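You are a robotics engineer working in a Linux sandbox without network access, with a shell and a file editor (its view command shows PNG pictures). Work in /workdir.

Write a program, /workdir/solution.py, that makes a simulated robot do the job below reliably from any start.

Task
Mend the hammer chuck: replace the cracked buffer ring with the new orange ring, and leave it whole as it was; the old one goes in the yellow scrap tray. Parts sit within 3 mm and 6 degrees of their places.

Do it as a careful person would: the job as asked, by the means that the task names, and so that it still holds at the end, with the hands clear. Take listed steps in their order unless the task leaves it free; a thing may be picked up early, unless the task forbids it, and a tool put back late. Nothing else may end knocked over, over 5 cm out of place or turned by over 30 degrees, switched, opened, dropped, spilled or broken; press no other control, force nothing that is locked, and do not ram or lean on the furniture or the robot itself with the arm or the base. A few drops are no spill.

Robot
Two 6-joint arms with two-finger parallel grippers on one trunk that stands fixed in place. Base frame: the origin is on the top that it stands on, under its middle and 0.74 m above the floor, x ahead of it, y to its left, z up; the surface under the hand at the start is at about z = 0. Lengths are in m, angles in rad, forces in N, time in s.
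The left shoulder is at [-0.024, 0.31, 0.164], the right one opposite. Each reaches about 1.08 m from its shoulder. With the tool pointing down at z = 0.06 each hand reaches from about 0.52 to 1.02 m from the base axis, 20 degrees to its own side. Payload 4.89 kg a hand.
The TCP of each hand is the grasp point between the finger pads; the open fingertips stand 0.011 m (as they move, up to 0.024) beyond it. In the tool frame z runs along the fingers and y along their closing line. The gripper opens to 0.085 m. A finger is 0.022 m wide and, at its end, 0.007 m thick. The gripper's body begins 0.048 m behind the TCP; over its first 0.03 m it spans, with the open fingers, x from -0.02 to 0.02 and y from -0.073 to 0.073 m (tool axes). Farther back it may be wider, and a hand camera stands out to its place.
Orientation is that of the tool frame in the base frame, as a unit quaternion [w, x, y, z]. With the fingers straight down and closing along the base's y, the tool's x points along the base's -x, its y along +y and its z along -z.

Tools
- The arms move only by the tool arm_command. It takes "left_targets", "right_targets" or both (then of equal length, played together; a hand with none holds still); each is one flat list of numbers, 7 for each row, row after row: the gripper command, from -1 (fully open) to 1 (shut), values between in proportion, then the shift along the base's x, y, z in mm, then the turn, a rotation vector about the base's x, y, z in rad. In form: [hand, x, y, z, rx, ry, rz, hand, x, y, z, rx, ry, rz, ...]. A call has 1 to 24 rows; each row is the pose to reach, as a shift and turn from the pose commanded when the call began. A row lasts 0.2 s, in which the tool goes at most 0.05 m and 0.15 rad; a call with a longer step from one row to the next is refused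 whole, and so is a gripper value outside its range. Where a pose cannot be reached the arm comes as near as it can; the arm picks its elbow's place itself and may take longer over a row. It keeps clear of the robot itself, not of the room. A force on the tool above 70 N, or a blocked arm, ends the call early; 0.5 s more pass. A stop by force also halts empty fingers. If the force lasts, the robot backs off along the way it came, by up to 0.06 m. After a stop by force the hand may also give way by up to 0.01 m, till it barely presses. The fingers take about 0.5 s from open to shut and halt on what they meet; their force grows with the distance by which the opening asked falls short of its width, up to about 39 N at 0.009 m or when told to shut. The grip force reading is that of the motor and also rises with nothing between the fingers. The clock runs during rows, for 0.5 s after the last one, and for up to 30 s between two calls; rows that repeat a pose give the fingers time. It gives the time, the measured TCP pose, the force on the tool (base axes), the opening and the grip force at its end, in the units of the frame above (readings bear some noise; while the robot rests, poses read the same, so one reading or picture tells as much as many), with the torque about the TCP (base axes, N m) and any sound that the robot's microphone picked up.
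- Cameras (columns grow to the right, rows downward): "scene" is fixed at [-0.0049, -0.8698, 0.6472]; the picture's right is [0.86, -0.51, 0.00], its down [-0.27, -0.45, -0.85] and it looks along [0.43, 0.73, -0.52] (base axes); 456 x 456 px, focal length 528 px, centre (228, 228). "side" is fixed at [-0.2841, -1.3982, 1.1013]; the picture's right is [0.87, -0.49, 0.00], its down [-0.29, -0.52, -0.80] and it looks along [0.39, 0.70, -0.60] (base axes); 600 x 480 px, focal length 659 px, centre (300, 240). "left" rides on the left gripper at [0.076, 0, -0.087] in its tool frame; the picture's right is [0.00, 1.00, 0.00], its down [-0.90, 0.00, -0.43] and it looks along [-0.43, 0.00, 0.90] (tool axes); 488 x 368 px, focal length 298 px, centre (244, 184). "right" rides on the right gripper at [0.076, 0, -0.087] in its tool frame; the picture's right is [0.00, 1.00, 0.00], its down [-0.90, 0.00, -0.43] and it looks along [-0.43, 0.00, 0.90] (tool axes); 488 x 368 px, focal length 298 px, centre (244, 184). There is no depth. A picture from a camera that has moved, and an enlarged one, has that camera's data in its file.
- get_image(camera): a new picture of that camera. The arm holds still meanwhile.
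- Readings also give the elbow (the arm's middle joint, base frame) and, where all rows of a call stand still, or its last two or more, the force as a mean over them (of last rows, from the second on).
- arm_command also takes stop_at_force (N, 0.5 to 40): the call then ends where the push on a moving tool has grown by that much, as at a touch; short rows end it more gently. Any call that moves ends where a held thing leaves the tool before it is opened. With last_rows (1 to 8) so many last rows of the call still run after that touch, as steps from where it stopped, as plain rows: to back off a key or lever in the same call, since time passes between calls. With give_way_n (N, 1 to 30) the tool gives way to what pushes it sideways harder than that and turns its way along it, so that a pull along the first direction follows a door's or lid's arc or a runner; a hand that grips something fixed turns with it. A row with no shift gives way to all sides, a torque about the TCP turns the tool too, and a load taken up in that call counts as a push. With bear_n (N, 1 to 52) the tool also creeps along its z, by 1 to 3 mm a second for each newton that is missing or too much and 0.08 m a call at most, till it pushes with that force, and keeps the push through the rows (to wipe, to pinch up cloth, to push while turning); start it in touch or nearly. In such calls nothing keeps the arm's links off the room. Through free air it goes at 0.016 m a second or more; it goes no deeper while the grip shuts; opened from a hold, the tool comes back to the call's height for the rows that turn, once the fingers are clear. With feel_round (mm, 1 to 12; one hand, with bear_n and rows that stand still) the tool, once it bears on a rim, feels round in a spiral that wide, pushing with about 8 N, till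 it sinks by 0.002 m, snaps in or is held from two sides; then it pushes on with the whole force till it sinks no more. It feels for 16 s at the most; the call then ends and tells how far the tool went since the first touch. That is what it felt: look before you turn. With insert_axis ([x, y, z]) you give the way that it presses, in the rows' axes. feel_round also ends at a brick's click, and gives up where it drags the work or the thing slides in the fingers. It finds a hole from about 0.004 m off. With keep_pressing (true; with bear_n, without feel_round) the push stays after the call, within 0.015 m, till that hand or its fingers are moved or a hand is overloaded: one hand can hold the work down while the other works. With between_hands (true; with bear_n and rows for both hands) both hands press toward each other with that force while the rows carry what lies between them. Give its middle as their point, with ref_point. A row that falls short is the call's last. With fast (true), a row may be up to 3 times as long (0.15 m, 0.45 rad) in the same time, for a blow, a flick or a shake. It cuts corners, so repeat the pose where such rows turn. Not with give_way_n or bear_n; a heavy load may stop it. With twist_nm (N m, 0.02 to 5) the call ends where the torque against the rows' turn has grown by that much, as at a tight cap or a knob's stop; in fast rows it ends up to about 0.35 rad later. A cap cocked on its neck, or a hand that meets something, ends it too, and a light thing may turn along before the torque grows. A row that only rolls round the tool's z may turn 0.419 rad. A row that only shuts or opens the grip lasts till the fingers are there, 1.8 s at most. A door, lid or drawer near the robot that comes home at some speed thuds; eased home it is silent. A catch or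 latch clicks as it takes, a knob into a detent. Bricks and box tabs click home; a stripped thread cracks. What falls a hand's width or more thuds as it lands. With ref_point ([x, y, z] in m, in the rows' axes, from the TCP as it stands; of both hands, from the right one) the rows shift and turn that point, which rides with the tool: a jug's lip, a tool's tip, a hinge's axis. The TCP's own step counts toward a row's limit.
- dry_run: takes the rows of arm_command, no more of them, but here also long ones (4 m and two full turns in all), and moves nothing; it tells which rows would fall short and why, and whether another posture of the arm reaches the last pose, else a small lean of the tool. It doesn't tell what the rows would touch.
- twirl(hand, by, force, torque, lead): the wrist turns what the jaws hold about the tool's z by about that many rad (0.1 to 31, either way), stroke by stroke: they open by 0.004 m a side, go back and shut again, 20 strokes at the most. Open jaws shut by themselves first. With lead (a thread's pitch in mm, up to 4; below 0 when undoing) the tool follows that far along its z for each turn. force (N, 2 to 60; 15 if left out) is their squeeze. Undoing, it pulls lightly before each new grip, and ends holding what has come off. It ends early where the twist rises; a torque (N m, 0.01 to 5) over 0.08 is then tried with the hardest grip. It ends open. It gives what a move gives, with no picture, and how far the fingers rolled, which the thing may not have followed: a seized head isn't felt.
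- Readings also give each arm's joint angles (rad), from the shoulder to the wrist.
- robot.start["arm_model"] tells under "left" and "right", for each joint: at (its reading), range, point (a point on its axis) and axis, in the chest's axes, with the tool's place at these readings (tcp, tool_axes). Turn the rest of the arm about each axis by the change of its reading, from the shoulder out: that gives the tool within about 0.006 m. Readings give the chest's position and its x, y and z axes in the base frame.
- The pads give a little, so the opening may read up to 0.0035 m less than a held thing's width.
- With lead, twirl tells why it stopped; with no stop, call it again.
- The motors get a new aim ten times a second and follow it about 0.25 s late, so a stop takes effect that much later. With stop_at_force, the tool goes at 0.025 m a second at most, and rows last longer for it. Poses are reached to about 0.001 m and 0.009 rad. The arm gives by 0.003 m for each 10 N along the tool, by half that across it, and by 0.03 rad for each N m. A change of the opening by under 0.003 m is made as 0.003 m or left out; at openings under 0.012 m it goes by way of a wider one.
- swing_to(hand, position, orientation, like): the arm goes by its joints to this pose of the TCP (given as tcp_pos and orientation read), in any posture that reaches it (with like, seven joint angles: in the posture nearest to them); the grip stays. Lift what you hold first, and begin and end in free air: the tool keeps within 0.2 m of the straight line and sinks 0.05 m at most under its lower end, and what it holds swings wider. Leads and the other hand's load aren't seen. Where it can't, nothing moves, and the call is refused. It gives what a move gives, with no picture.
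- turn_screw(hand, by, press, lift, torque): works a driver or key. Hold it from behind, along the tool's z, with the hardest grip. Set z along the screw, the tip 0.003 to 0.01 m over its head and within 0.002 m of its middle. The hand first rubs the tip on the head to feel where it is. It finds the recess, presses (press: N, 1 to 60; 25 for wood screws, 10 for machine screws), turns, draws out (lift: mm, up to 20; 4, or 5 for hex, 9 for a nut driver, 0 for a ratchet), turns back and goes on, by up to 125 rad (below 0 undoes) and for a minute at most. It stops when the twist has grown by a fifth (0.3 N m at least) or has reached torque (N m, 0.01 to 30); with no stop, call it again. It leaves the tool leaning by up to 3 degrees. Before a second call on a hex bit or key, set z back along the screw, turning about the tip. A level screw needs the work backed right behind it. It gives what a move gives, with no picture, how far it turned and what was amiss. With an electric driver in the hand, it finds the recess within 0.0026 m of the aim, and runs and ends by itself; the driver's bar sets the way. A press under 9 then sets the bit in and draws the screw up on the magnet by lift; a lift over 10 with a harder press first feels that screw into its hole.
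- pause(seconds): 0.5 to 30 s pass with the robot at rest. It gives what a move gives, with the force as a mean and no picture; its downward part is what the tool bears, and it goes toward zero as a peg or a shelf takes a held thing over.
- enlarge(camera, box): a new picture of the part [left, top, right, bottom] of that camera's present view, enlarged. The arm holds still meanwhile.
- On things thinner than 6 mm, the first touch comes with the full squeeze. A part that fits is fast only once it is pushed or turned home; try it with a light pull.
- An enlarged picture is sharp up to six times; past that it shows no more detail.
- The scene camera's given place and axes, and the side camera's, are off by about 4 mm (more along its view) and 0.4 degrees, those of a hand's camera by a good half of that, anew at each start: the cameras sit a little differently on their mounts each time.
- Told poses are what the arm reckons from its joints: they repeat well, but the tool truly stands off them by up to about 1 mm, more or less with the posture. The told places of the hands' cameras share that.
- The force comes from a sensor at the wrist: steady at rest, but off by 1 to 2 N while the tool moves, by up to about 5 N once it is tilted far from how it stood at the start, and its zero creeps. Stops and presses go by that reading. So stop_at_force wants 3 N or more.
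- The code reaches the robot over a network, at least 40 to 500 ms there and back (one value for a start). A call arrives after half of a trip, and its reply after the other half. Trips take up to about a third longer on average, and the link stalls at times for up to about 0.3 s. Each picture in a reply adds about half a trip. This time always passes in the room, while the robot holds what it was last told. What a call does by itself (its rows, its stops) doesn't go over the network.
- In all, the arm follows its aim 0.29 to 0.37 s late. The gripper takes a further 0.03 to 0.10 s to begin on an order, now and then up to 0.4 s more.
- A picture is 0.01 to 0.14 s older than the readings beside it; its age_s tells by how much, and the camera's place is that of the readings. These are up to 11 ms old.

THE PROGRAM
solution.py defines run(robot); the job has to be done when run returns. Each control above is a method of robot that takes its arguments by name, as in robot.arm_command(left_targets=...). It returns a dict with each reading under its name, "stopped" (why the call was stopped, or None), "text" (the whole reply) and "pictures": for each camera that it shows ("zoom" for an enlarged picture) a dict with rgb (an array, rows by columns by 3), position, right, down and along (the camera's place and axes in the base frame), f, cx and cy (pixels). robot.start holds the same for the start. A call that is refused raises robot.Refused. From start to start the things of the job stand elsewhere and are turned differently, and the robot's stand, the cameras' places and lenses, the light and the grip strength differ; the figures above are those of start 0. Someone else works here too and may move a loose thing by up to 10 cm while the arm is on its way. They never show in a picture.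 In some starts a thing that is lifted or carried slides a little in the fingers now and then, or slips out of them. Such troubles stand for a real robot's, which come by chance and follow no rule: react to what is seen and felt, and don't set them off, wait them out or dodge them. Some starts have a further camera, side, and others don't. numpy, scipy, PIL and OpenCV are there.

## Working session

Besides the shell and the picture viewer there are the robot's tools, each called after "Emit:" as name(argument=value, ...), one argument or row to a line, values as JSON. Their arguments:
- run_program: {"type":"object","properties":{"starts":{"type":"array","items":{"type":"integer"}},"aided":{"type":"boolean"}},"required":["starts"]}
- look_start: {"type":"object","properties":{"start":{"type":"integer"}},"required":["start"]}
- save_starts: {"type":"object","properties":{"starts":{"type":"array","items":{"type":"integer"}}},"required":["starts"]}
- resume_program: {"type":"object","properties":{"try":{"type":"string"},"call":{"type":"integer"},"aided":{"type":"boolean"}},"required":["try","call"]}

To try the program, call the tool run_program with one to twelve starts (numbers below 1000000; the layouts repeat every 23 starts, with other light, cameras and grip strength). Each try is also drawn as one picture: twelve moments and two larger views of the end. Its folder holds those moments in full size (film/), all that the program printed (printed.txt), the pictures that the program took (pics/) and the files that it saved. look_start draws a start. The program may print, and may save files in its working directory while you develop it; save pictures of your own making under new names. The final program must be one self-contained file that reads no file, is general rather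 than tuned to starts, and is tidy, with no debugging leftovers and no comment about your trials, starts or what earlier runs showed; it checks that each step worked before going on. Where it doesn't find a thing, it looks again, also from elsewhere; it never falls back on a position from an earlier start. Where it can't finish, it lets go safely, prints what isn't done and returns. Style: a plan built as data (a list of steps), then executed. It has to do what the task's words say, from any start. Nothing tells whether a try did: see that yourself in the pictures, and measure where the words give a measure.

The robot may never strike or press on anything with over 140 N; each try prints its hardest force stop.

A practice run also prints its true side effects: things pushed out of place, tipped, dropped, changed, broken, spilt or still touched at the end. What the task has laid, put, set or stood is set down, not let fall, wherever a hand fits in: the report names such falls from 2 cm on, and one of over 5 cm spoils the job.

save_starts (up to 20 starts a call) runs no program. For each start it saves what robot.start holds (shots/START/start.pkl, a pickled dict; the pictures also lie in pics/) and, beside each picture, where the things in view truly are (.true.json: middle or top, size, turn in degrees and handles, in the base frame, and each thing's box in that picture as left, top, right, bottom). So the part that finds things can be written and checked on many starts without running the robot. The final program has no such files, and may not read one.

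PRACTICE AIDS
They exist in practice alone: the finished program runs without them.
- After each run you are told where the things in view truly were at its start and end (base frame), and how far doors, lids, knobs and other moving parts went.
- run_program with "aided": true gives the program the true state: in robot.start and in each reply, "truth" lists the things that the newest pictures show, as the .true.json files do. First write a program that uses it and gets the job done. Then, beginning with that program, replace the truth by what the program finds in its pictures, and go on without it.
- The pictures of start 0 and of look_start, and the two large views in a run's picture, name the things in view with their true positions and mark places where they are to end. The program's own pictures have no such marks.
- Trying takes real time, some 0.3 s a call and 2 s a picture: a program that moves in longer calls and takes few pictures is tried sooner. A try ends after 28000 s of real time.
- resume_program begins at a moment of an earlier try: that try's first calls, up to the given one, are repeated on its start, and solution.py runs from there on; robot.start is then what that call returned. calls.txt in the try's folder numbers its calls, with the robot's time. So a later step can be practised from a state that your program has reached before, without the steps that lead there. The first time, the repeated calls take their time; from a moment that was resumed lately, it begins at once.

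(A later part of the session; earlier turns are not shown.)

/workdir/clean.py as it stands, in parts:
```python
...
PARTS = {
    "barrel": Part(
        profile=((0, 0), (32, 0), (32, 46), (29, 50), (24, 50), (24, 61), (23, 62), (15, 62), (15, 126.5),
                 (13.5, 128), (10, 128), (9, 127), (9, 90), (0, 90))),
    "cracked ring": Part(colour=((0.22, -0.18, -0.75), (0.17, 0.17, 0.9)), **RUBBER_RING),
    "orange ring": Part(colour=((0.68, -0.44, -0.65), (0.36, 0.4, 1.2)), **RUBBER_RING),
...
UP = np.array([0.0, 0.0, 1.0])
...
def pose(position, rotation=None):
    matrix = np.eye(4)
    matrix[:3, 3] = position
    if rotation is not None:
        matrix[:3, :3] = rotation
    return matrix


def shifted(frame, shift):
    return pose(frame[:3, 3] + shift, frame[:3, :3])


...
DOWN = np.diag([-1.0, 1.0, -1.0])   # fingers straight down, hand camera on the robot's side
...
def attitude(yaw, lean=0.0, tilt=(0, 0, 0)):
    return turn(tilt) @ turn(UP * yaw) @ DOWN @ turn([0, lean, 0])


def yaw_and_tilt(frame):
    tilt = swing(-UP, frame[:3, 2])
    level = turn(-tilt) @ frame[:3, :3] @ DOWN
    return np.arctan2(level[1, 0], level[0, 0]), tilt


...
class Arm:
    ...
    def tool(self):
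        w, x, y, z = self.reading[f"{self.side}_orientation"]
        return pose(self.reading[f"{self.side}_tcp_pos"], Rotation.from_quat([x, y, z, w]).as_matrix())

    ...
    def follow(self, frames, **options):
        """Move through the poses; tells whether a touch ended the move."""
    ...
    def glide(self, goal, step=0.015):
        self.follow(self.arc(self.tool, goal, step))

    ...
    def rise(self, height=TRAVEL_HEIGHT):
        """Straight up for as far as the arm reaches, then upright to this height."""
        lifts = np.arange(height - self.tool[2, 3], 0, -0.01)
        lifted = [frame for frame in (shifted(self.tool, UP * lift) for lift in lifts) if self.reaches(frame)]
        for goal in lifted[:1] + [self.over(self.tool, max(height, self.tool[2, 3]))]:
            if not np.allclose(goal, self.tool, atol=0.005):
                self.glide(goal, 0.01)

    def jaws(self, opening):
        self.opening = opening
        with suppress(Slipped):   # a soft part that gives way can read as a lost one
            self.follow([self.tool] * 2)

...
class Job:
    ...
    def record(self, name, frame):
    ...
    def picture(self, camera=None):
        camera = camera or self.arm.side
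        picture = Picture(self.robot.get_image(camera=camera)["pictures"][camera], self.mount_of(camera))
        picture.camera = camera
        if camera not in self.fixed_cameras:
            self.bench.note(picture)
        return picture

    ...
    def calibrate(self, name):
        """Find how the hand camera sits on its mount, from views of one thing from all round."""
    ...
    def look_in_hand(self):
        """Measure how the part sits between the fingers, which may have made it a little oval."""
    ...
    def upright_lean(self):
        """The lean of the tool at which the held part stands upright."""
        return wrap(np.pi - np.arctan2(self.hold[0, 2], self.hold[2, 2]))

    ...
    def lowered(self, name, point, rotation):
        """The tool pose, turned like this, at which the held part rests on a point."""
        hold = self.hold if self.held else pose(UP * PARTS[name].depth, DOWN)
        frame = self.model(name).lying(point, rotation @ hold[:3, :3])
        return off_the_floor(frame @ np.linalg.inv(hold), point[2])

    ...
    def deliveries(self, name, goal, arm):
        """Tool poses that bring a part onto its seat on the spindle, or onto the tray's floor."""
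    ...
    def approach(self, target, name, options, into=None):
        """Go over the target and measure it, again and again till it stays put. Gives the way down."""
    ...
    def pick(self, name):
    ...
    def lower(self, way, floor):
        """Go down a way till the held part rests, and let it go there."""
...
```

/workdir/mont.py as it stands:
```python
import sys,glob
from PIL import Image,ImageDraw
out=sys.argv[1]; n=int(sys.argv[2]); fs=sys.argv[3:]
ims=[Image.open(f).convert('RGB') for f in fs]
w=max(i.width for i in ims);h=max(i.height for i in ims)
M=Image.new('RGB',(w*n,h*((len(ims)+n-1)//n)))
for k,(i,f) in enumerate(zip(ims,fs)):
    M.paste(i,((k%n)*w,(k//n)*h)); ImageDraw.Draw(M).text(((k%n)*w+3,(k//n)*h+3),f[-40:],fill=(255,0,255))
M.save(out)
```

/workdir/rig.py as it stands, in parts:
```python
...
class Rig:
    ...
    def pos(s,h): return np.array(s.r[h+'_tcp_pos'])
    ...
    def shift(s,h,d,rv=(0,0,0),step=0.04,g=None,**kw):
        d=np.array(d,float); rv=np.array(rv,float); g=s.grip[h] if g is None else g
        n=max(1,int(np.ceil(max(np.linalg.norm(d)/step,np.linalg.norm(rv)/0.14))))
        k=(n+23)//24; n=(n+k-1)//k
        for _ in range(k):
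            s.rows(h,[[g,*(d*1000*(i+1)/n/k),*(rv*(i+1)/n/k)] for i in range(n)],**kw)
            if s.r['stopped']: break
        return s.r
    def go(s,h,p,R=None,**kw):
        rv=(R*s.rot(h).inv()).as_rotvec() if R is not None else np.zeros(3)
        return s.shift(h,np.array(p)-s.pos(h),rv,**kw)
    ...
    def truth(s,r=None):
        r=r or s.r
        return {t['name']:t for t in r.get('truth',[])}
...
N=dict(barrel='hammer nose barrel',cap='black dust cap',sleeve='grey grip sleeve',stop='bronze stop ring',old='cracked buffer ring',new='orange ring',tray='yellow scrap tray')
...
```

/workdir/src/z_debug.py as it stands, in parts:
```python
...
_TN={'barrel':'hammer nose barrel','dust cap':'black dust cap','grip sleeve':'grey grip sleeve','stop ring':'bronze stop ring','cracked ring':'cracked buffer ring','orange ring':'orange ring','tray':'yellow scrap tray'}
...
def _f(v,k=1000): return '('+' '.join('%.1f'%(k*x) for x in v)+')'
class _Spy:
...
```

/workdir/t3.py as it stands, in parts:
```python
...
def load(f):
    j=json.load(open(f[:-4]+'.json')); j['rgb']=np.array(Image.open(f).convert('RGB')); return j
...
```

```bash
cd /workdir && awk '/not between/{c++} c>=1' runs/017_start5/log.txt | head -30 | cut -c1-170; grep -n -B12 "not between" runs/017_start5/log.txt | head -30 | cut -c1-170
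```

```text
look_in_hand [] TROUBLE it is not between the fingers
   #90 t425 r (429.4 -354.9 189.6) F [0.4, -0.3, -0.7] w47.6 gf0.1   
choose ['orange ring'] (340.9 -159.7 25.9) yaw 0.79 tilt (-1.0 1.0 0.0) 0.0s
   #92 t428 r (376.4 -123.9 190.3) F [0.0, -0.8, -0.6] w47.6 gf0.1   
   #93 get_image right
confirm [] True 0.0s
   #94 t430 r (340.4 -159.6 189.9) F [0.6, -0.3, -0.4] w47.6 gf0.0   
   #95 t435 r (341.5 -160.0 80.5) F [0.7, -0.4, -0.1] w47.6 gf0.1 {'stop_at_force': 8}  
   #96 t436 r (340.9 -159.5 76.4) F [0.0, -0.4, -0.2] w47.6 gf0.0 {'stop_at_force': 8}  
   #97 t442 r (341.0 -160.5 32.2) F [-0.1, -0.4, -0.3] w47.6 gf0.1 {'stop_at_force': 4}  
   #98 t444 r (340.6 -159.5 21.6) F [0.4, -0.4, 0.1] w47.6 gf0.0 {'stop_at_force': 4} stopped in row 7 (right hand): the force on the tool changed by as much as was asked
   #99 t445 r (340.6 -159.5 21.6) F [0.5, -0.4, -0.5] w60.5 gf0.0   
   #100 t450 r (340.4 -159.7 189.7) F [-0.1, -0.7, -0.9] w60.5 gf0.0   
   #101 t451 r (340.5 -158.8 189.9) F [-0.1, -0.8, -1.2] w60.5 gf0.1   
set_aside [] (None, 'right') 0.1s
   #102 get_image right
   #103 enlarge right
spot ['orange ring'] False (339.7 -159.8 2.7) az1.00 ERR(-89.3 196.2 -66.3) tilt0 1 0.0s
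   #104 get_image scene
   #105 enlarge scene
fit [] (423.6 -362.9 63.8) shape 0.57 col 0.56 az1.000 0.1s
fit [] (432.0 -353.5 -2.8) shape 0.13 col 0.01 az0.866 0.1s
fit [] (423.0 -364.8 8.3) shape 0.05 col 0.01 az0.964 0.1s
fit [] (420.7 -371.4 17.7) shape 0.06 col 0.00 az0.958 0.1s
fit [] (424.3 -361.0 9.9) shape 0.04 col 0.01 az0.976 0.1s
fit [] (423.4 -358.8 1.4) shape 0.05 col 0.00 az0.944 0.1s
fit [] (429.8 -361.6 4.4) shape 0.13 col 0.01 az0.840 0.1s
spot ['orange ring'] False (339.7 -159.8 2.7) az1.00 ERR(-89.3 196.2 -66.3) tilt0 1 0.7s
   #106 enlarge scene
fit [] (423.5 -363.3 64.1) shape 0.58 col 0.55 az1.000 0.1s
163-fit [] (430.9 -318.2 10.2) shape 0.23 col 0.16 az0.225 0.1s
164-fit [] (438.6 -316.0 -14.0) shape 0.41 col 0.38 az-0.012 0.1s
165-spot ['orange ring'] False (345.4 -169.7 7.0) az1.00 ERR(-83.6 186.3 -62.0) tilt0 1 0.6s
166-   #89 enlarge right
167-fit [] (475.0 -359.3 -41.7) shape 0.37 col 0.43 az0.000 0.1s
168-fit [] (472.8 -362.3 31.5) shape 0.05 col 0.08 az-0.562 0.1s
169-fit [] (478.4 -363.5 26.9) shape 0.10 col 0.09 az-0.375 0.1s
170-fit [] (488.2 -351.6 -15.6) shape 0.16 col 0.15 az-0.058 0.1s
171-fit [] (478.3 -355.3 8.9) shape 0.19 col 0.17 az0.129 0.1s
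172-fit [] (474.9 -357.9 19.2) shape 0.21 col 0.17 az0.101 0.1s
173-fit [] (486.0 -352.0 -5.4) shape 0.27 col 0.14 az0.000 0.1s
174-spot ['orange ring'] False (345.4 -169.7 7.0) az1.00 ERR(-83.6 186.3 -62.0) tilt0 1 0.6s
175:look_in_hand [] TROUBLE it is not between the fingers
```

```bash
cd /workdir && cat > exp.py <<'EOF'
import pickle, dataclasses
def mkjob(robot,start,side):
    spy=_Spy(robot); now=robot.start
    spy.start=pickle.load(open('/workdir/shots/%d/start.pkl'%start,'rb'))
    job=Job(spy)
    for a in job.arms: a.reading=now
    job.arm=[a for a in job.arms if a.side==side][0]; job.parked=[a for a in job.arms if a is not job.arm]
    job.arm.opening=job.arm.width
    return job
def run(robot):
    job=mkjob(robot,5,'right'); arm=job.arm; name='orange ring'
    job.stack=['barrel']; job.record('barrel',pose([.428,-.356,0])); job.record(name,pose([.345,-.17,0]))
    out=open('out.txt','w')
    def P(*a): print(*a,file=out,flush=True)
    def S(): t=_T[_TN[name]]; return 'z%.1f w%.1f gf%.1f Fz%.1f ring z%.3f tilt %s'%(1000*arm.tool[2,3],1000*arm.width,arm.reading['right_grip_force'],arm.reading['right_force'][2],t['centre'][2],t['tilt'])
    def feel(goal,f,step):
        try: arm.feel(goal,f,step)
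        except Slipped: P('   (left the tool)')
    job.calibrate('barrel')
    for ask in (0.0455,0.044,0.0468):
        PARTS[name]=dataclasses.replace(PARTS[name],grip=ask); part=PARTS[name]
        for off in ((0,0),(1.2,0),(-1.2,0),(0,1.2),(0,-1.2),(2,0)):
          try:
            job.picture(); t=_T[_TN[name]]; job.held=None; job.where[name]=pose(np.array(t['centre'])-UP*0.007)
            job.pick(name)
            hover,_,low=job.approach('barrel',name,lambda: job.deliveries(name,'spindle',arm),'barrel')
            job.look_in_hand()
            R=attitude(yaw_and_tilt(low)[0],job.upright_lean()); foot=R@job.hold[:3,3]
            at=lambda h: pose(job.where['barrel'][:3,3]+UP*h-foot+R[:,:2]@off/1000,R)
            before='hold %s lean %.1f w%.1f gf%.1f'%(_f(job.hold[:3,3]),np.degrees(job.upright_lean()),1000*arm.width,arm.reading['right_grip_force'])
            arm.glide(at(0.16)); arm.glide(at(0.134))
            feel(at(0.119),6,0.002)
            e=R.T@(arm.tool[:3,3]-at(0.119)[:3,3])
            P('ask %.1f'%(1000*ask),off,before,'-> err',_f(e),S())
            if ask>0.046: arm.jaws(0.0435); P('     tightened',S())
            off=(0,0)
            feel(at(0.1),8,0.003); P('     on to 100',S())
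            arm.opening=0.0445
            feel(at(0.145),30,0.004); P('     drawn off',S())
            arm.rise()
            if arm.tool[2,3]-_T[_TN[name]]['centre'][2]>0.04:
                P('     LOST'); arm.jaws(0.06); job.held=None; job.picture(); t=_T[_TN[name]]
                job.where[name]=pose(np.array(t['centre'])-UP*0.007)
                if t['centre'][2]<0.03: continue
                low=pose(np.array(t['centre'])+UP*0.014,arm.tool[:3,:3]); arm.glide(shifted(low,UP*0.03)); arm.feel(low,7); arm.jaws(0.0445); feel(shifted(low,UP*0.09),30,0.004); arm.rise()
                job.held=name; job.hold=pose(UP*0.021,DOWN)
            t=_T[_TN[name]]; job.hold=np.linalg.inv(arm.tool)@pose(np.array(t['centre'])-UP*0.007); job.look_in_hand()
            job.lower([pose([.345,-.17,.19],attitude(0.3)),pose([.345,-.17,.07],attitude(0.3)),job.lowered(name,np.array([.345,-.17,0]),attitude(0.3))],0)
          except Trouble as e:
            P('TROUBLE',e); arm.jaws(0.06); arm.rise()
EOF
cat clean.py src/z_debug.py exp.py > solution.py
```

```text
(no output)
```

Emit:
resume_program(
  try="013_start5",
  call=214,
  aided=true,
)

```text
start 5: the program ran to its end; ended at 1275 s after 670 calls; force stops 0; side effects: none; picture: runs/018_start5/film.png
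truly, at the start (base frame, m): hammer nose barrel middle [0.429, -0.356, 0.064], turned -142.0 degrees; orange ring middle [0.261, -0.429, 0.007], turned 131.0 degrees; grey grip sleeve middle [0.429, -0.356, 0.083], turned -142.0 degrees; black dust cap middle [0.429, -0.356, 0.12], turned -142.0 degrees; scrap tray top [0.471, -0.52, 0.004], turned -90.0 degrees; upper drill shell middle [0.392, -0.032, 0.012], turned -90.0 degrees; hammer chuck leaflet middle [0.643, -0.387, 0.133], turned -89.0 degrees; yellow scrap tray middle [0.471, -0.52, 0.015], turned -90.0 degrees; drill battery middle [0.259, 0.015, 0.024], turned -90.0 degrees; grey terminal block middle [0.491, 0.065, 0.015], turned -90.0 degrees; green control board middle [0.491, 0.125, 0.016], turned -90.0 degrees; lower drill shell middle [0.337, 0.166, 0.018], turned -90.0 degrees; gearbox end cover middle [0.503, -0.75, 0.008], turned -90.0 degrees; blue capacitor middle [0.491, 0.18, 0.015], turned -90.0 degrees; short bronze ring gear middle [0.416, -0.75, 0.007], turned -90.0 degrees; cordless drill leaflet middle [0.637, 0.195, 0.133], turned -90.0 degrees
truly, at the end (base frame, m): hammer nose barrel middle [0.428, -0.356, 0.064], turned -143.0 degrees; orange ring middle [0.421, -0.352, 0.128], turned 5.0 degrees; bronze stop ring middle [0.35, -0.454, 0.005], turned -143.0 degrees; grey grip sleeve middle [0.431, -0.221, 0.025], turned -157.0 degrees; black dust cap middle [0.345, -0.262, 0.012], turned 173.0 degrees; cracked buffer ring middle [0.471, -0.519, 0.011], turned 113.0 degrees; scrap tray top [0.471, -0.52, 0.004], turned -90.0 degrees; drill motor middle [0.494, 0.26, 0.018], turned -90.0 degrees; cordless drill leaflet middle [0.637, 0.195, 0.133], turned -90.0 degrees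; blue capacitor middle [0.491, 0.18, 0.015], turned -90.0 degrees; lower drill shell middle [0.337, 0.166, 0.018], turned -90.0 degrees; green control board middle [0.491, 0.125, 0.016], turned -90.0 degrees; hammer chuck leaflet middle [0.643, -0.387, 0.133], turned -89.0 degrees; grey terminal block middle [0.491, 0.065, 0.015], turned -90.0 degrees; yellow scrap tray middle [0.471, -0.52, 0.015], turned -90.0 degrees; trigger switch middle [0.251, 0.388, 0.016], turned -90.0 degrees
```

```bash
cd /workdir && cat runs/018_start5/out.txt; tail -3 runs/018_start5/printed.txt
```

```text
ask 45.5 (0, 0) hold (0.4 0.4 28.8) lean -0.5 w45.9 gf1.4 -> err (-0.2 0.1 -0.3) z148.1 w47.6 gf5.5 Fz0.7 ring z0.124 tilt 3
     on to 100 z128.4 w47.6 gf5.5 Fz-0.5 ring z0.104 tilt 4
   (left the tool)
     drawn off z166.4 w44.5 gf0.0 Fz-1.2 ring z0.069 tilt 0
     LOST
ask 45.5 (1.2, 0) hold (0.3 0.2 23.6) lean -1.1 w44.0 gf1.1 -> err (0.3 -0.3 -0.8) z143.4 w44.8 gf4.0 Fz2.6 ring z0.133 tilt 3
     on to 100 z123.9 w45.6 gf6.0 Fz3.3 ring z0.132 tilt 14
     drawn off z167.8 w44.0 gf1.3 Fz-1.3 ring z0.175 tilt 15
TROUBLE it is not between the fingers
TROUBLE the fingers met something on the way down
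TROUBLE the fingers met something on the way down
TROUBLE the fingers met something on the way down
TROUBLE the fingers met something on the way down
TROUBLE the fingers met something on the way down
TROUBLE the fingers met something on the way down
ask 44.0 (0, 1.2) hold (-0.4 0.3 22.8) lean -0.8 w44.8 gf1.9 -> err (0.3 -0.3 -1.4) z143.1 w45.9 gf3.3 Fz2.0 ring z0.134 tilt 2
   (left the tool)
     on to 100 z133.7 w45.1 gf1.7 Fz0.8 ring z0.133 tilt 3
     drawn off z167.7 w44.8 gf1.6 Fz-1.2 ring z0.167 tilt 3
ask 44.0 (0, -1.2) hold (0.1 0.1 24.1) lean -0.6 w44.5 gf1.9 -> err (0.1 0.4 -0.8) z143.9 w44.8 gf3.2 Fz1.9 ring z0.133 tilt 0
     on to 100 z124.6 w45.6 gf5.0 Fz2.4 ring z0.132 tilt 2
     drawn off z167.6 w44.5 gf1.7 Fz-1.4 ring z0.174 tilt 1
ask 44.0 (2, 0) hold (-0.1 0.2 23.6) lean -0.8 w44.8 gf1.5 -> err (-0.5 -0.4 -1.4) z144.0 w45.1 gf2.1 Fz1.1 ring z0.132 tilt 7
     on to 100 z125.8 w47.3 gf9.3 Fz0.2 ring z0.128 tilt 18
     drawn off z169.2 w44.5 gf1.2 Fz-1.2 ring z0.170 tilt 19
ask 46.8 (0, 0) hold (0.1 0.3 23.2) lean -1.0 w47.6 gf1.7 -> err (0.6 0.0 0.0) z142.1 w47.6 gf1.7 Fz-0.5 ring z0.127 tilt 7
     tightened z142.0 w47.6 gf14.3 Fz-0.1 ring z0.127 tilt 7
     on to 100 z123.5 w47.6 gf14.6 Fz-0.9 ring z0.108 tilt 3
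   (left the tool)
     drawn off z162.6 w44.5 gf0.7 Fz-1.1 ring z0.140 tilt 5
ask 46.8 (1.2, 0) hold (0.7 0.3 23.3) lean -0.6 w47.6 gf0.8 -> err (0.1 -0.2 0.3) z142.0 w47.6 gf0.5 Fz-0.5 ring z0.126 tilt 10
     tightened z142.0 w47.6 gf14.2 Fz-0.1 ring z0.126 tilt 10
     on to 100 z139.7 w47.6 gf14.6 Fz-0.4 ring z0.124 tilt 8
   (left the tool)
     drawn off z164.9 w44.8 gf0.1 Fz-1.3 ring z0.129 tilt 21
     LOST
ask 46.8 (-1.2, 0) hold (-0.2 0.2 22.8) lean -0.8 w47.6 gf1.6 -> err (0.2 -0.6 -0.2) z142.0 w47.6 gf1.5 Fz-0.8 ring z0.125 tilt 8
     tightened z142.0 w47.6 gf14.3 Fz-0.7 ring z0.125 tilt 8
     on to 100 z141.0 w47.6 gf14.3 Fz-1.2 ring z0.124 tilt 8
   (left the tool)
     drawn off z168.5 w44.8 gf0.1 Fz-1.4 ring z0.128 tilt 38
     LOST
   (left the tool)
TROUBLE the orange ring is nowhere to be seen
TROUBLE the left hand finds no way to get there
TROUBLE the orange ring is nowhere to be seen
```

```bash
cd /workdir && grep -h "look_in_hand \[\] cracked" runs/01[23]_start*/log.txt | cut -c1-120; head -8 runs/014_start5/printed.txt | cut -c1-150; cat > exp.py <<'EOF'
def run(robot):
    g=Rig(robot); h='right'; g.grip[h]=1-2*0.062/0.085
    out=open('out.txt','w')
    def T(k):
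        t=g.truth().get(N[k]); return t and (t['centre'],t['tilt'])
    def st(tag): r=g.r; print(tag,np.round(1000*g.pos(h),1),'F',r[h+'_force'],'w%.1f gf%.1f'%(1000*r[h+'_grip_width'],r[h+'_grip_force']),(r['stopped'] or '')[28:60],T('old'),file=out,flush=True)
    robot.get_image(camera=h)
    p0=g.pos(h)
    for ask in (0.0468,0.046):
        g.jaws(h,ask,3); st('ask %.1f'%(1000*ask))
        g.shift(h,[0,0,0.04],step=0.004); st('  up')
        for i in range(12):
            g.shift(h,[0,0,0.003],step=0.003); st('  up')
            if T('old')[0][2]>0.135: break
        if ask==0.046: break
        g.shift(h,[0,0,p0[2]+0.004-g.pos(h)[2]],step=0.003,stop_at_force=6); st('down'); g.jaws(h,0.06); g.go(h,p0); st('open')
    g.shift(h,[0,0,0.02]); st('clear')
    for ask in (0.043,0.04,0.036,0.032,0.026,0):
        g.jaws(h,ask,3); st('ask %.1f'%(1000*ask))
    robot.enlarge(camera=h,box=[164,130,324,290])
EOF
cat rig.py exp.py > solution.py
```

```text
look_in_hand [] cracked ring hold (-0.9 -0.2 29.1) lean 1.0 0.1s
look_in_hand [] cracked ring hold (0.8 0.6 24.9) lean 0.9 w46.7 ERR(1.5 0.5 -0.5) tilt3 0.1s
look_in_hand [] cracked ring hold (0.4 0.4 28.2) lean -1.1 w47.3 ERR(0.8 0.3 -0.5) tilt0 0.1s
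look_in_hand [] cracked ring hold (-2.5 0.7 22.8) lean 21.2 w46.8 ERR(0.6 0.6 -0.3) tilt159 0.1s
look_in_hand [] cracked ring hold (0.8 0.7 24.4) lean -0.8 w47.3 ERR(0.3 0.4 0.0) tilt180 0.1s
look_in_hand [] cracked ring hold (0.6 -1.0 30.9) lean -0.6 w47.5 ERR(1.0 -1.2 -1.0) tilt2 0.1s
look_in_hand [] cracked ring hold (0.7 0.5 29.6) lean -1.4 w47.3 ERR(0.9 0.5 -1.6) tilt0 0.1s
look_in_hand [] cracked ring hold (-0.8 0.2 21.7) lean 12.7 w47.3 ERR(0.4 -0.4 -0.4) tilt167 0.1s
look_in_hand [] cracked ring hold (0.1 -0.5 25.0) lean 0.6 w47.4 ERR(0.8 0.1 -0.6) tilt2 0.1s
ask 46.8 z84.9 F [0.5, -0.8, 0.1] w47.6 gf1.8  ([0.428, -0.356, 0.069], 0) ([0.429, -0.356, 0.064], 0)
  up6 z91.0 F [-0.4, -0.2, -0.9] w47.6 gf2.1  ([0.428, -0.356, 0.075], 1) ([0.429, -0.356, 0.064], 0)
  up30 z115.6 F [-0.1, -0.5, -0.9] w47.6 gf1.6  ([0.428, -0.356, 0.098], 0) ([0.428, -0.356, 0.064], 0)
  down z85.9 F [1.8, -1.1, 1.8] w47.6 gf1.8  ([0.428, -0.356, 0.069], 0) ([0.428, -0.356, 0.064], 0)
  open z85.0 F [-0.3, -0.2, -0.2] w62.4 gf0.1  ([0.428, -0.356, 0.069], 0) ([0.428, -0.356, 0.064], 0)
ask 46.4 z86.0 F [0.4, -0.3, 0.1] w47.6 gf2.5  ([0.428, -0.356, 0.069], 0) ([0.428, -0.356, 0.064], 0)
  up6 z92.0 F [0.0, -0.4, -0.4] w47.6 gf3.2  ([0.428, -0.356, 0.075], 0) ([0.428, -0.356, 0.064], 0)
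  up30 z115.6 F [-0.3, -0.3, -0.8] w47.6 gf2.4  ([0.428, -0.356, 0.099], 0) ([0.428, -0.356, 0.064], 0)
```

Emit:
resume_program(
  try="013_start5",
  call=126,
  aided=true,
)

```text
start 5: the program ran to its end; ended at 233 s after 38 calls; force stops 0; side effects: none; picture: runs/019_start5/film.png
truly, at the start (base frame, m): hammer nose barrel middle [0.429, -0.356, 0.064], turned -142.0 degrees; orange ring middle [0.261, -0.429, 0.007], turned 131.0 degrees; grey grip sleeve middle [0.429, -0.356, 0.083], turned -142.0 degrees; black dust cap middle [0.429, -0.356, 0.12], turned -142.0 degrees; scrap tray top [0.471, -0.52, 0.004], turned -90.0 degrees; upper drill shell middle [0.392, -0.032, 0.012], turned -90.0 degrees; hammer chuck leaflet middle [0.643, -0.387, 0.133], turned -89.0 degrees; yellow scrap tray middle [0.471, -0.52, 0.015], turned -90.0 degrees; drill battery middle [0.259, 0.015, 0.024], turned -90.0 degrees; grey terminal block middle [0.491, 0.065, 0.015], turned -90.0 degrees; green control board middle [0.491, 0.125, 0.016], turned -90.0 degrees; lower drill shell middle [0.337, 0.166, 0.018], turned -90.0 degrees; gearbox end cover middle [0.503, -0.75, 0.008], turned -90.0 degrees; blue capacitor middle [0.491, 0.18, 0.015], turned -90.0 degrees; short bronze ring gear middle [0.416, -0.75, 0.007], turned -90.0 degrees; cordless drill leaflet middle [0.637, 0.195, 0.133], turned -90.0 degrees
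truly, at the end (base frame, m): hammer nose barrel middle [0.428, -0.356, 0.064], turned -142.0 degrees; orange ring middle [0.261, -0.429, 0.007], turned 131.0 degrees; bronze stop ring middle [0.35, -0.454, 0.005], turned -143.0 degrees; grey grip sleeve middle [0.431, -0.221, 0.025], turned -157.0 degrees; black dust cap middle [0.345, -0.262, 0.012], turned 173.0 degrees; cracked buffer ring middle [0.428, -0.356, 0.069], turned -142.0 degrees; scrap tray top [0.471, -0.52, 0.004], turned -90.0 degrees; hammer chuck leaflet middle [0.643, -0.387, 0.133], turned -89.0 degrees; yellow scrap tray middle [0.471, -0.52, 0.015], turned -90.0 degrees; drill motor middle [0.494, 0.26, 0.018], turned -90.0 degrees; cordless drill leaflet middle [0.637, 0.195, 0.133], turned -90.0 degrees; upper drill shell middle [0.392, -0.032, 0.012], turned -90.0 degrees; blue capacitor middle [0.491, 0.18, 0.015], turned -90.0 degrees; lower drill shell middle [0.337, 0.166, 0.018], turned -90.0 degrees; green control board middle [0.491, 0.125, 0.016], turned -90.0 degrees; grey terminal block middle [0.491, 0.065, 0.015], turned -90.0 degrees
```

```bash
cd /workdir && cat runs/019_start5/out.txt
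```

```text
ask 46.8 [ 428.2 -356.1   84.9] F [0.9, -1.0, 0.8] w47.6 gf1.8  ([0.428, -0.356, 0.069], 0)
  up [ 427.9 -356.   124.7] F [-0.3, -0.2, -1.0] w47.6 gf1.8  ([0.428, -0.356, 0.108], 0)
  up [ 427.8 -356.   128.1] F [-0.6, -0.3, -0.9] w47.6 gf1.5  ([0.428, -0.356, 0.111], 0)
  up [ 427.9 -355.8  131.1] F [-0.4, -0.6, -0.7] w47.6 gf1.8  ([0.428, -0.356, 0.114], 0)
  up [ 427.8 -356.   134. ] F [0.1, -0.7, -1.0] w47.6 gf1.6  ([0.428, -0.356, 0.117], 0)
  up [ 427.8 -356.2  136.8] F [0.3, -0.8, -1.0] w47.6 gf2.2  ([0.428, -0.356, 0.12], 0)
  up [ 427.8 -356.1  139.7] F [-0.4, -0.5, -0.5] w47.6 gf1.5  ([0.428, -0.356, 0.123], 0)
  up [ 427.9 -356.1  143. ] F [0.0, -0.1, -0.6] w47.6 gf2.0  ([0.428, -0.356, 0.126], 0)
  up [ 427.9 -356.   145.9] F [-0.1, -0.4, -0.9] w47.6 gf1.5  ([0.428, -0.356, 0.128], 1)
  up [ 427.8 -356.   148.9] F [0.0, -0.9, -0.4] w47.3 gf0.4  ([0.428, -0.356, 0.13], 2)
  up [ 427.8 -356.1  151.9] F [-0.3, -0.3, -0.8] w47.3 gf0.9  ([0.428, -0.356, 0.133], 2)
  up [ 427.9 -355.9  154.8] F [-0.3, -0.3, -0.5] w47.3 gf1.0  ([0.428, -0.356, 0.136], 2)
down [ 428.1 -356.3   90. ] F [-0.5, 0.2, 0.3] w47.6 gf2.3  ([0.428, -0.356, 0.073], 0)
open [ 426.8 -355.9   86. ] F [-0.7, -0.9, 0.1] w60.5 gf0.0  ([0.428, -0.356, 0.069], 0)
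ask 46.0 [ 427.3 -356.2   86.3] F [0.3, -1.1, -0.1] w47.6 gf6.3  ([0.428, -0.356, 0.069], 0)
  up [ 426.8 -355.9  125. ] F [0.0, -0.2, -1.0] w47.6 gf6.5  ([0.427, -0.356, 0.108], 0)
  up [ 426.7 -355.9  128.3] F [-0.4, -0.4, -0.9] w47.6 gf6.6  ([0.427, -0.356, 0.111], 0)
  up [ 427.  -356.   131.4] F [-0.3, -0.5, -1.1] w47.6 gf6.8  ([0.427, -0.356, 0.114], 0)
  up [ 426.8 -356.2  134.4] F [-0.2, -0.6, -1.0] w47.6 gf6.9  ([0.427, -0.356, 0.117], 0)
  up [ 426.8 -356.   137. ] F [0.2, -0.6, -1.3] w47.6 gf6.2  ([0.427, -0.356, 0.12], 0)
  up [ 426.7 -356.1  140.2] F [0.2, -0.5, -1.0] w47.6 gf6.4  ([0.427, -0.356, 0.123], 0)
  up [ 426.9 -356.3  143.3] F [-0.2, -0.2, -0.8] w47.6 gf7.4  ([0.427, -0.356, 0.126], 0)
  up [ 427.1 -355.8  146.3] F [-0.3, -0.2, -0.6] w45.9 gf0.1 ): the held thing left the tool; ([0.428, -0.356, 0.069], 0)
  up [ 426.9 -356.   149.4] F [-0.2, -0.5, -0.2] w45.9 gf0.1  ([0.428, -0.356, 0.069], 0)
  up [ 427.  -356.   152.5] F [-0.3, -0.2, -0.4] w45.9 gf0.0  ([0.428, -0.356, 0.069], 0)
  up [ 426.9 -356.1  155.4] F [-0.4, -0.4, -0.6] w45.9 gf0.1  ([0.428, -0.356, 0.069], 0)
  up [ 426.9 -356.   158.7] F [-0.1, -0.7, -0.7] w45.9 gf0.1  ([0.428, -0.356, 0.069], 0)
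  up [ 427.1 -355.8  161.7] F [-0.3, -0.1, -0.6] w45.9 gf0.1  ([0.428, -0.356, 0.069], 0)
clear [ 427.3 -355.9  181.5] F [-0.2, -0.1, -0.9] w45.9 gf0.1  ([0.428, -0.356, 0.069], 0)
ask 43.0 [ 427.2 -355.9  181.4] F [-0.2, 0.0, -1.3] w42.8 gf0.0  ([0.428, -0.356, 0.069], 0)
ask 40.0 [ 427.2 -355.9  181.4] F [-0.2, -0.1, -1.0] w40.0 gf0.1  ([0.428, -0.356, 0.069], 0)
ask 36.0 [ 427.2 -355.9  181.4] F [-0.4, -0.3, -1.2] w36.1 gf0.2  ([0.428, -0.356, 0.069], 0)
ask 32.0 [ 427.2 -355.9  181.4] F [-0.2, -0.3, -0.9] w31.9 gf0.2  ([0.428, -0.356, 0.069], 0)
ask 26.0 [ 427.2 -355.9  181.4] F [-0.4, -0.1, -1.1] w26.0 gf0.0  ([0.428, -0.356, 0.069], 0)
ask 0.0 [ 427.2 -355.9  181.4] F [-0.3, -0.2, -1.0] w0.0 gf26.7  ([0.428, -0.356, 0.069], 0)
```

```bash
cd /workdir && cat > exp.py <<'EOF'
import pickle, dataclasses
def mkjob(robot,start,side):
    spy=_Spy(robot); now=robot.start
    spy.start=pickle.load(open('/workdir/shots/%d/start.pkl'%start,'rb'))
    job=Job(spy)
    for a in job.arms: a.reading=now
    job.arm=[a for a in job.arms if a.side==side][0]; job.parked=[a for a in job.arms if a is not job.arm]
    job.arm.opening=job.arm.width
    return job
def run(robot):
    job=mkjob(robot,5,'right'); arm=job.arm; name='orange ring'
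    job.stack=['barrel']; job.record('barrel',pose([.428,-.356,0])); job.record(name,pose([.345,-.17,0]))
    out=open('out.txt','w')
    def P(*a): print(*a,file=out,flush=True)
    def C(): return np.array(_T[_TN[name]]['centre'])
    def S(): t=_T[_TN[name]]; return 'w%.1f gf%.1f z%.0f hold%.0f tilt %s'%(1000*arm.width,arm.reading['right_grip_force'],1000*C()[2],1000*(arm.tool[2,3]-C()[2])+7,t['tilt'])
    def feel(goal,f,step):
        try: arm.feel(goal,f,step)
        except Slipped: P('   (left the tool)'); feel(goal,f,step)
    job.calibrate('barrel')
    for off in ((1.2,0),(-1.2,0),(0,1.2),(0,-1.2),(2,0),(-2,0),(1.2,1.2),(-1.2,-1.2),(0,0),(0,2),(3,0)):
          try:
            job.picture(); job.held=None; job.where[name]=pose(C()-UP*0.007)
            job.pick(name)
            hover,_,low=job.approach('barrel',name,lambda: job.deliveries(name,'spindle',arm),'barrel')
            job.look_in_hand()
            R=attitude(yaw_and_tilt(low)[0],job.upright_lean()); foot=R@job.hold[:3,3]
            at=lambda h,x=0: pose(job.where['barrel'][:3,3]+UP*h-foot+R[:,:2]@off/1000+x*R[:,0],R)
            arm.glide(at(0.16)); arm.glide(at(0.134))
            feel(at(0.121),6,0.002)
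            e=R.T@(arm.tool[:3,3]-at(0.121)[:3,3])
            P(off,'err',_f(e),S())
            rows=[at(0.121-0.0015*i,0.002*(-1)**i) for i in range(6) for _ in range(3)]+[at(0.112)]*2
            try: arm.follow(rows)
            except Slipped: P('   (left the tool)')
            a=S()
            feel(at(0.1),8,0.003); P('     wiggled',a,'| on',S(), 'barrel',_T[_TN['barrel']]['centre'])
            feel(at(0.145),30,0.004); a=S()
            arm.jaws(0); P('     off',a,'| shut',S())
            arm.rise()
            if arm.width<0.02:
                P('     LOST'); arm.jaws(0.06); job.held=None; job.picture()
                job.where[name]=pose(C()-UP*0.007)
                if C()[2]<0.03: continue
                low=pose(C()+UP*0.0165,arm.tool[:3,:3]); arm.glide(shifted(low,UP*0.03)); arm.feel(low,7); arm.jaws(0.0468); feel(shifted(low,UP*0.09),30,0.004); arm.jaws(0); arm.rise(); P('     again',S())
                job.held=name
            job.hold=np.linalg.inv(arm.tool)@pose(C()-UP*0.007)
            if off==(1.2,0): job.robot.enlarge(camera='right',box=[164,130,324,290])
            job.lower([pose([.345,-.17,.19],attitude(0.3)),pose([.345,-.17,.07],attitude(0.3)),job.lowered(name,np.array([.345,-.17,0]),attitude(0.3))],0)
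          except Trouble as e:
            P('TROUBLE',e); arm.jaws(0.06); arm.rise()
EOF
cat clean.py src/z_debug.py exp.py > solution.py
```

```text
(no output)
```

Emit:
resume_program(
  try="013_start5",
  call=214,
  aided=true,
)

```text
start 5: the program ran to its end; ended at 936 s after 373 calls; force stops 0; side effects: none; picture: runs/020_start5/film.png
truly, at the start (base frame, m): hammer nose barrel middle [0.429, -0.356, 0.064], turned -142.0 degrees; orange ring middle [0.261, -0.429, 0.007], turned 131.0 degrees; grey grip sleeve middle [0.429, -0.356, 0.083], turned -142.0 degrees; black dust cap middle [0.429, -0.356, 0.12], turned -142.0 degrees; scrap tray top [0.471, -0.52, 0.004], turned -90.0 degrees; upper drill shell middle [0.392, -0.032, 0.012], turned -90.0 degrees; hammer chuck leaflet middle [0.643, -0.387, 0.133], turned -89.0 degrees; yellow scrap tray middle [0.471, -0.52, 0.015], turned -90.0 degrees; drill battery middle [0.259, 0.015, 0.024], turned -90.0 degrees; grey terminal block middle [0.491, 0.065, 0.015], turned -90.0 degrees; green control board middle [0.491, 0.125, 0.016], turned -90.0 degrees; lower drill shell middle [0.337, 0.166, 0.018], turned -90.0 degrees; gearbox end cover middle [0.503, -0.75, 0.008], turned -90.0 degrees; blue capacitor middle [0.491, 0.18, 0.015], turned -90.0 degrees; short bronze ring gear middle [0.416, -0.75, 0.007], turned -90.0 degrees; cordless drill leaflet middle [0.637, 0.195, 0.133], turned -90.0 degrees
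truly, at the end (base frame, m): hammer nose barrel middle [0.428, -0.357, 0.064], turned -143.0 degrees; orange ring middle [0.351, -0.168, 0.007], turned -107.0 degrees; bronze stop ring middle [0.35, -0.454, 0.005], turned -143.0 degrees; grey grip sleeve middle [0.436, -0.226, 0.025], turned -156.0 degrees; black dust cap middle [0.345, -0.262, 0.012], turned 173.0 degrees; cracked buffer ring middle [0.471, -0.519, 0.011], turned 113.0 degrees; scrap tray top [0.471, -0.52, 0.004], turned -90.0 degrees; upper drill shell middle [0.392, -0.028, 0.012], turned -91.0 degrees; drill battery middle [0.259, 0.015, 0.024], turned -90.0 degrees; grey terminal block middle [0.491, 0.065, 0.015], turned -90.0 degrees; drill motor middle [0.494, 0.26, 0.018], turned -90.0 degrees; cordless drill leaflet middle [0.637, 0.195, 0.133], turned -90.0 degrees; blue capacitor middle [0.491, 0.18, 0.015], turned -90.0 degrees; lower drill shell middle [0.337, 0.166, 0.018], turned -90.0 degrees; green control board middle [0.491, 0.125, 0.016], turned -90.0 degrees; hammer chuck leaflet middle [0.643, -0.387, 0.133], turned -89.0 degrees
```

```bash
cd /workdir && cat runs/020_start5/out.txt; tail -3 runs/020_start5/printed.txt
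```

```text
(1.2, 0) err (0.1 -0.1 0.2) w47.6 gf0.1 z127 hold24 tilt 10
     wiggled w47.6 gf0.4 z118 hold24 tilt 0 | on w47.6 gf0.0 z101 hold29 tilt 3 barrel [0.428, -0.356, 0.064]
     off w47.6 gf0.1 z101 hold74 tilt 5 | shut w0.0 gf26.4 z101 hold74 tilt 5
     LOST
     again w28.3 gf31.4 z184 hold30 tilt 1
(-1.2, 0) err (-0.5 0.1 -0.4) w47.6 gf2.4 z128 hold25 tilt 14
     wiggled w47.6 gf2.6 z116 hold27 tilt 1 | on w47.6 gf2.3 z105 hold27 tilt 0 barrel [0.428, -0.356, 0.064]
     off w47.3 gf1.5 z147 hold29 tilt 2 | shut w28.8 gf31.2 z142 hold34 tilt 2
TROUBLE it is not between the fingers
TROUBLE the fingers met something on the way down
TROUBLE the fingers met something on the way down
(-2, 0) err (-0.0 0.0 0.4) w46.8 gf0.1 z13 hold146 tilt 15
     wiggled w46.8 gf0.0 z13 hold138 tilt 15 | on w46.8 gf0.1 z13 hold125 tilt 15 barrel [0.428, -0.356, 0.064]
     off w46.8 gf0.2 z13 hold171 tilt 15 | shut w0.0 gf26.6 z13 hold171 tilt 15
     LOST
(1.2, 1.2) err (-0.0 -0.3 -0.7) w47.6 gf1.9 z132 hold22 tilt 8
     wiggled w47.6 gf1.7 z129 hold15 tilt 40 | on w47.6 gf2.3 z131 hold2 tilt 49 barrel [0.428, -0.356, 0.064]
     off w47.3 gf1.0 z171 hold6 tilt 48 | shut w28.8 gf31.1 z168 hold10 tilt 48
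TROUBLE something lies where it was to be set down
TROUBLE it is not between the fingers
(0, 0) err (-0.5 -0.7 0.6) w47.9 gf1.5 z126 hold25 tilt 4
     wiggled w47.9 gf1.5 z111 hold32 tilt 3 | on w47.6 gf0.2 z69 hold61 tilt 0 barrel [0.428, -0.356, 0.064]
     off w47.6 gf0.1 z69 hold106 tilt 0 | shut w0.0 gf26.7 z69 hold106 tilt 0
     LOST
     again w29.1 gf29.6 z165 hold32 tilt 2
(0, 2) err (0.3 -0.6 -0.8) w47.6 gf0.7 z133 hold20 tilt 0
     wiggled w47.6 gf1.5 z133 hold10 tilt 2 | on w47.3 gf0.6 z133 hold-3 tilt 1 barrel [0.428, -0.356, 0.064]
     off w47.6 gf0.9 z163 hold13 tilt 3 | shut w28.8 gf29.7 z159 hold17 tilt 1
(3, 0) err (0.1 0.1 -0.7) w47.3 gf1.4 z128 hold34 tilt 28
     wiggled w48.4 gf4.7 z128 hold24 tilt 30 | on w48.4 gf5.5 z128 hold12 tilt 31 barrel [0.428, -0.357, 0.064]
     off w46.8 gf1.1 z170 hold13 tilt 27 | shut w28.8 gf29.8 z168 hold16 tilt 26
```

```bash
cd /workdir && grep -v "^fit\|get_image\|enlarge" runs/020_start5/log.txt | awk '/w28.8 gf31.2/{c++} c>=1' | head -42 | cut -c1-150;  echo; grep -n "heard\|left the tool" runs/020_start5/log.txt | cut -c1-170
```

```text
   #95 t480 r (428.5 -355.2 169.0) F [-0.1, -0.9, -0.9] w28.8 gf31.2   
   #96 t481 r (428.6 -355.2 190.4) F [0.2, -1.0, -1.3] w28.8 gf31.1   
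   #97 t482 r (428.8 -355.2 190.4) F [0.3, -0.5, -1.7] w28.8 gf30.5   
   #98 t486 r (344.4 -170.3 189.3) F [0.2, -1.0, -0.7] w28.8 gf30.5   
   #99 t491 r (344.7 -170.1 80.0) F [0.5, -0.4, -1.0] w28.8 gf31.2 {'stop_at_force': 8}  
   #100 t492 r (344.5 -170.0 70.5) F [0.6, -1.5, -0.5] w28.8 gf30.8 {'stop_at_force': 8}  
   #101 t497 r (346.0 -169.4 34.4) F [0.5, -0.7, 0.4] w28.8 gf31.2 {'stop_at_force': 4} stopped in row 20 (right hand): the force on the tool changed 
   #102 t498 r (346.0 -169.5 34.3) F [0.6, -0.7, -0.3] w59.6 gf0.1   
   #103 t502 r (346.1 -169.7 190.1) F [0.0, -1.4, -1.6] w59.6 gf0.1   
   #105 t504 r (346.0 -169.7 190.0) F [0.0, -1.2, -1.3] w62.7 gf0.0   
choose ['orange ring'] (346.0 -170.0 23.5) yaw 0.52 tilt (0.0 -0.0 0.0) 0.1s
   #107 t506 r (346.0 -169.8 190.0) F [0.0, -0.6, -1.3] w62.7 gf0.0   
spot ['orange ring'] True (344.7 -169.4 7.0) az1.00 ERR(-1.3 0.6 0.0) tilt0 1 0.2s
   #110 t512 r (345.0 -169.3 83.4) F [0.3, -0.4, -0.3] w62.7 gf0.1 {'stop_at_force': 7}  
   #111 t513 r (345.0 -169.5 73.0) F [-0.1, -1.1, -0.3] w62.7 gf0.0 {'stop_at_force': 7}  
spot ['orange ring'] True (345.4 -169.6 7.0) az1.00 ERR(-0.6 0.4 0.0) tilt0 1 0.2s
   #114 t514 r (345.1 -169.2 73.8) F [0.0, -0.5, -0.8] w62.7 gf0.1   
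   #115 t518 r (345.2 -169.7 23.8) F [0.2, -0.7, 0.0] w62.7 gf0.0 {'stop_at_force': 7}  
   #116 t519 r (345.2 -169.7 23.8) F [0.3, -0.9, -0.2] w46.8 gf0.0   
   #117 t524 r (345.3 -170.0 189.6) F [0.2, -0.9, -1.3] w46.8 gf0.1   
spot ['orange ring'] True (380.5 -114.3 7.0) az1.00 ERR(-1.5 0.7 0.0) tilt0 1 0.2s
look_in_hand [] TROUBLE it is not between the fingers
pick ['orange ring'] TROUBLE it is not between the fingers
   #121 t526 r (345.2 -170.0 189.5) F [0.1, -0.7, -1.1] w59.6 gf0.0   
   #123 t528 r (345.2 -170.0 189.5) F [0.2, -0.7, -1.2] w62.7 gf0.0   
choose ['orange ring'] (382.0 -115.0 23.5) yaw 0.52 tilt (0.0 -0.0 0.0) 0.1s
   #125 t530 r (381.7 -115.0 190.1) F [-0.1, -1.3, -1.0] w62.7 gf0.0   
spot ['orange ring'] True (380.5 -114.0 7.0) az1.00 ERR(-1.5 1.0 0.0) tilt0 1 0.2s
   #128 t535 r (381.3 -114.4 83.7) F [0.3, -0.7, -0.5] w62.7 gf0.0 {'stop_at_force': 7}  
   #129 t537 r (380.4 -113.2 72.7) F [-0.3, -0.6, -0.7] w62.7 gf0.0 {'stop_at_force': 7}  
spot ['orange ring'] True (381.1 -114.6 7.0) az1.00 ERR(-0.9 0.4 0.0) tilt0 1 0.2s
   #132 t538 r (381.2 -114.9 73.8) F [0.0, -0.7, -0.8] w62.7 gf0.1   
   #133 t542 r (381.4 -115.2 30.2) F [0.3, -0.4, -0.9] w62.7 gf0.0 {'stop_at_force': 7} stopped in row 14 (right hand): the force on the tool changed 
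pick ['orange ring'] TROUBLE the fingers met something on the way down
   #134 t543 r (381.4 -115.2 30.2) F [0.4, -0.5, -0.9] w59.6 gf0.0   
   #135 t547 r (380.9 -115.6 190.3) F [-0.2, -0.7, -1.5] w59.6 gf0.0   
   #137 t548 r (380.9 -115.6 190.2) F [0.1, -0.7, -1.6] w62.7 gf0.0   
choose ['orange ring'] (382.0 -115.0 23.5) yaw 0.52 tilt (0.0 -0.0 0.0) 0.1s
   #139 t550 r (382.2 -114.6 190.0) F [-0.4, -1.0, -0.9] w62.7 gf0.1   
spot ['orange ring'] True (380.5 -114.1 7.0) az1.00 ERR(-1.5 0.9 0.0) tilt0 1 0.2s
   #142 t556 r (381.3 -114.1 83.0) F [0.4, -1.1, -0.4] w62.7 gf0.0 {'stop_at_force': 7}  
   #143 t557 r (380.3 -113.9 73.3) F [0.0, -0.9, -0.7] w62.7 gf0.1 {'stop_at_force': 7}  

327:   #246 t715 r (475.4 -343.0 189.9) F [-0.2, -0.9, -0.8] w46.5 gf0.1   ['heard: thud']
```

```bash
cd /workdir && n=$(grep -n "again\|w28.3 gf31" runs/020_start5/log.txt | head -3); echo "$n" | cut -c1-120; grep -A3 "w28.3 gf31" runs/020_start5/log.txt | grep enlarge; python3 - <<'EOF'
import glob,json
for f in sorted(glob.glob('/workdir/runs/020_start5/pics/*_zoom.json')):
    d=json.load(open(f))
    if abs(d['f']-298*488/160)<60 or abs(d['f']-298*368/160)<40: print(f,d['f'],d['position'])
EOF
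```

```text
69:   #57 t414 r (428.2 -355.8 207.5) F [0.1, -0.5, -1.4] w28.3 gf31.3   
70:   #58 t415 r (428.4 -356.0 207.5) F [0.1, -0.5, -1.0] w28.3 gf31.4   
72:   #60 t419 r (344.4 -170.0 189.6) F [0.5, -1.1, -0.7] w28.3 gf31.8   
   #59 enlarge right
/workdir/runs/020_start5/pics/260_zoom.json 694.6 [0.4086, -0.3387, 0.2783]
/workdir/runs/020_start5/pics/270_zoom.json 703.5 [0.4251, -0.3807, 0.2787]
/workdir/runs/020_start5/pics/280_zoom.json 690.3 [0.2913, -0.223, 0.161]
/workdir/runs/020_start5/pics/288_zoom.json 669.2 [0.2927, -0.2235, 0.278]
/workdir/runs/020_start5/pics/292_zoom.json 690.3 [0.4093, -0.3739, 0.2778]
/workdir/runs/020_start5/pics/294_zoom.json 665.2 [0.4093, -0.3739, 0.2778]
/workdir/runs/020_start5/pics/315_zoom.json 685.9 [0.3748, -0.4102, 0.2952]
/workdir/runs/020_start5/pics/333_zoom.json 690.3 [0.2772, -0.2072, 0.1613]
/workdir/runs/020_start5/pics/339_zoom.json 669.2 [0.2787, -0.2084, 0.2779]
/workdir/runs/020_start5/pics/344_zoom.json 690.3 [0.4056, -0.3685, 0.278]
/workdir/runs/020_start5/pics/346_zoom.json 673.3 [0.4056, -0.3684, 0.278]
/workdir/runs/020_start5/pics/372_zoom.json 685.9 [0.2792, -0.2073, 0.1607]
/workdir/runs/020_start5/pics/379_zoom.json 673.3 [0.2795, -0.2079, 0.2777]
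/workdir/runs/020_start5/pics/391_zoom.json 685.9 [0.3155, -0.1511, 0.1614]
/workdir/runs/020_start5/pics/406_zoom.json 690.3 [0.3144, -0.1522, 0.1613]
/workdir/runs/020_start5/pics/422_zoom.json 690.3 [0.3151, -0.1527, 0.1618]
/workdir/runs/020_start5/pics/428_zoom.json 669.2 [0.3142, -0.1518, 0.2783]
/workdir/runs/020_start5/pics/432_zoom.json 690.3 [0.4055, -0.3683, 0.278]
/workdir/runs/020_start5/pics/434_zoom.json 685.9 [0.4055, -0.3682, 0.278]
/workdir/runs/020_start5/pics/462_zoom.json 690.3 [0.4656, -0.2089, 0.1688]
/workdir/runs/020_start5/pics/474_zoom.json 685.9 [0.4334, -0.3301, 0.2774]
/workdir/runs/020_start5/pics/476_zoom.json 645.6 [0.4334, -0.3301, 0.2774]
/workdir/runs/020_start5/pics/502_zoom.json 685.9 [0.2872, -0.1854, 0.1618]
/workdir/runs/020_start5/pics/509_zoom.json 669.2 [0.2872, -0.187, 0.2776]
/workdir/runs/020_start5/pics/514_zoom.json 685.9 [0.4015, -0.3625, 0.2778]
/workdir/runs/020_start5/pics/516_zoom.json 703.5 [0.4015, -0.3625, 0.2778]
/workdir/runs/020_start5/pics/528_zoom.json 685.9 [0.3248, -0.1209, 0.1614]
/workdir/runs/020_start5/pics/534_zoom.json 669.2 [0.3249, -0.1216, 0.278]
/workdir/runs/020_start5/pics/538_zoom.json 690.3 [0.4052, -0.3427, 0.2777]
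/workdir/runs/020_start5/pics/540_zoom.json 669.2 [0.4052, -0.3426, 0.2778]
/workdir/runs/020_start5/pics/577_zoom.json 685.9 [0.2782, -0.2061, 0.1611]
/workdir/runs/020_start5/pics/583_zoom.json 669.2 [0.2793, -0.2069, 0.278]
/workdir/runs/020_start5/pics/587_zoom.json 685.9 [0.4047, -0.3684, 0.2776]
/workdir/runs/020_start5/pics/589_zoom.json 669.2 [0.4047, -0.3684, 0.2776]
/workdir/runs/020_start5/pics/615_zoom.json 690.3 [0.2772, -0.2069, 0.1621]
/workdir/runs/020_start5/pics/622_zoom.json 673.3 [0.2779, -0.2076, 0.2771]
/workdir/runs/020_start5/pics/626_zoom.json 690.3 [0.4042, -0.3678, 0.2779]
/workdir/runs/020_start5/pics/628_zoom.json 694.6 [0.4042, -0.3677, 0.2779]
```

```bash
cd /workdir && P=runs/020_start5/pics; python3 mont.py /tmp/m.png 3 $P/315_zoom.png $P/391_zoom.png runs/020_start5/film/11*.png
```

```text
(no output)
```

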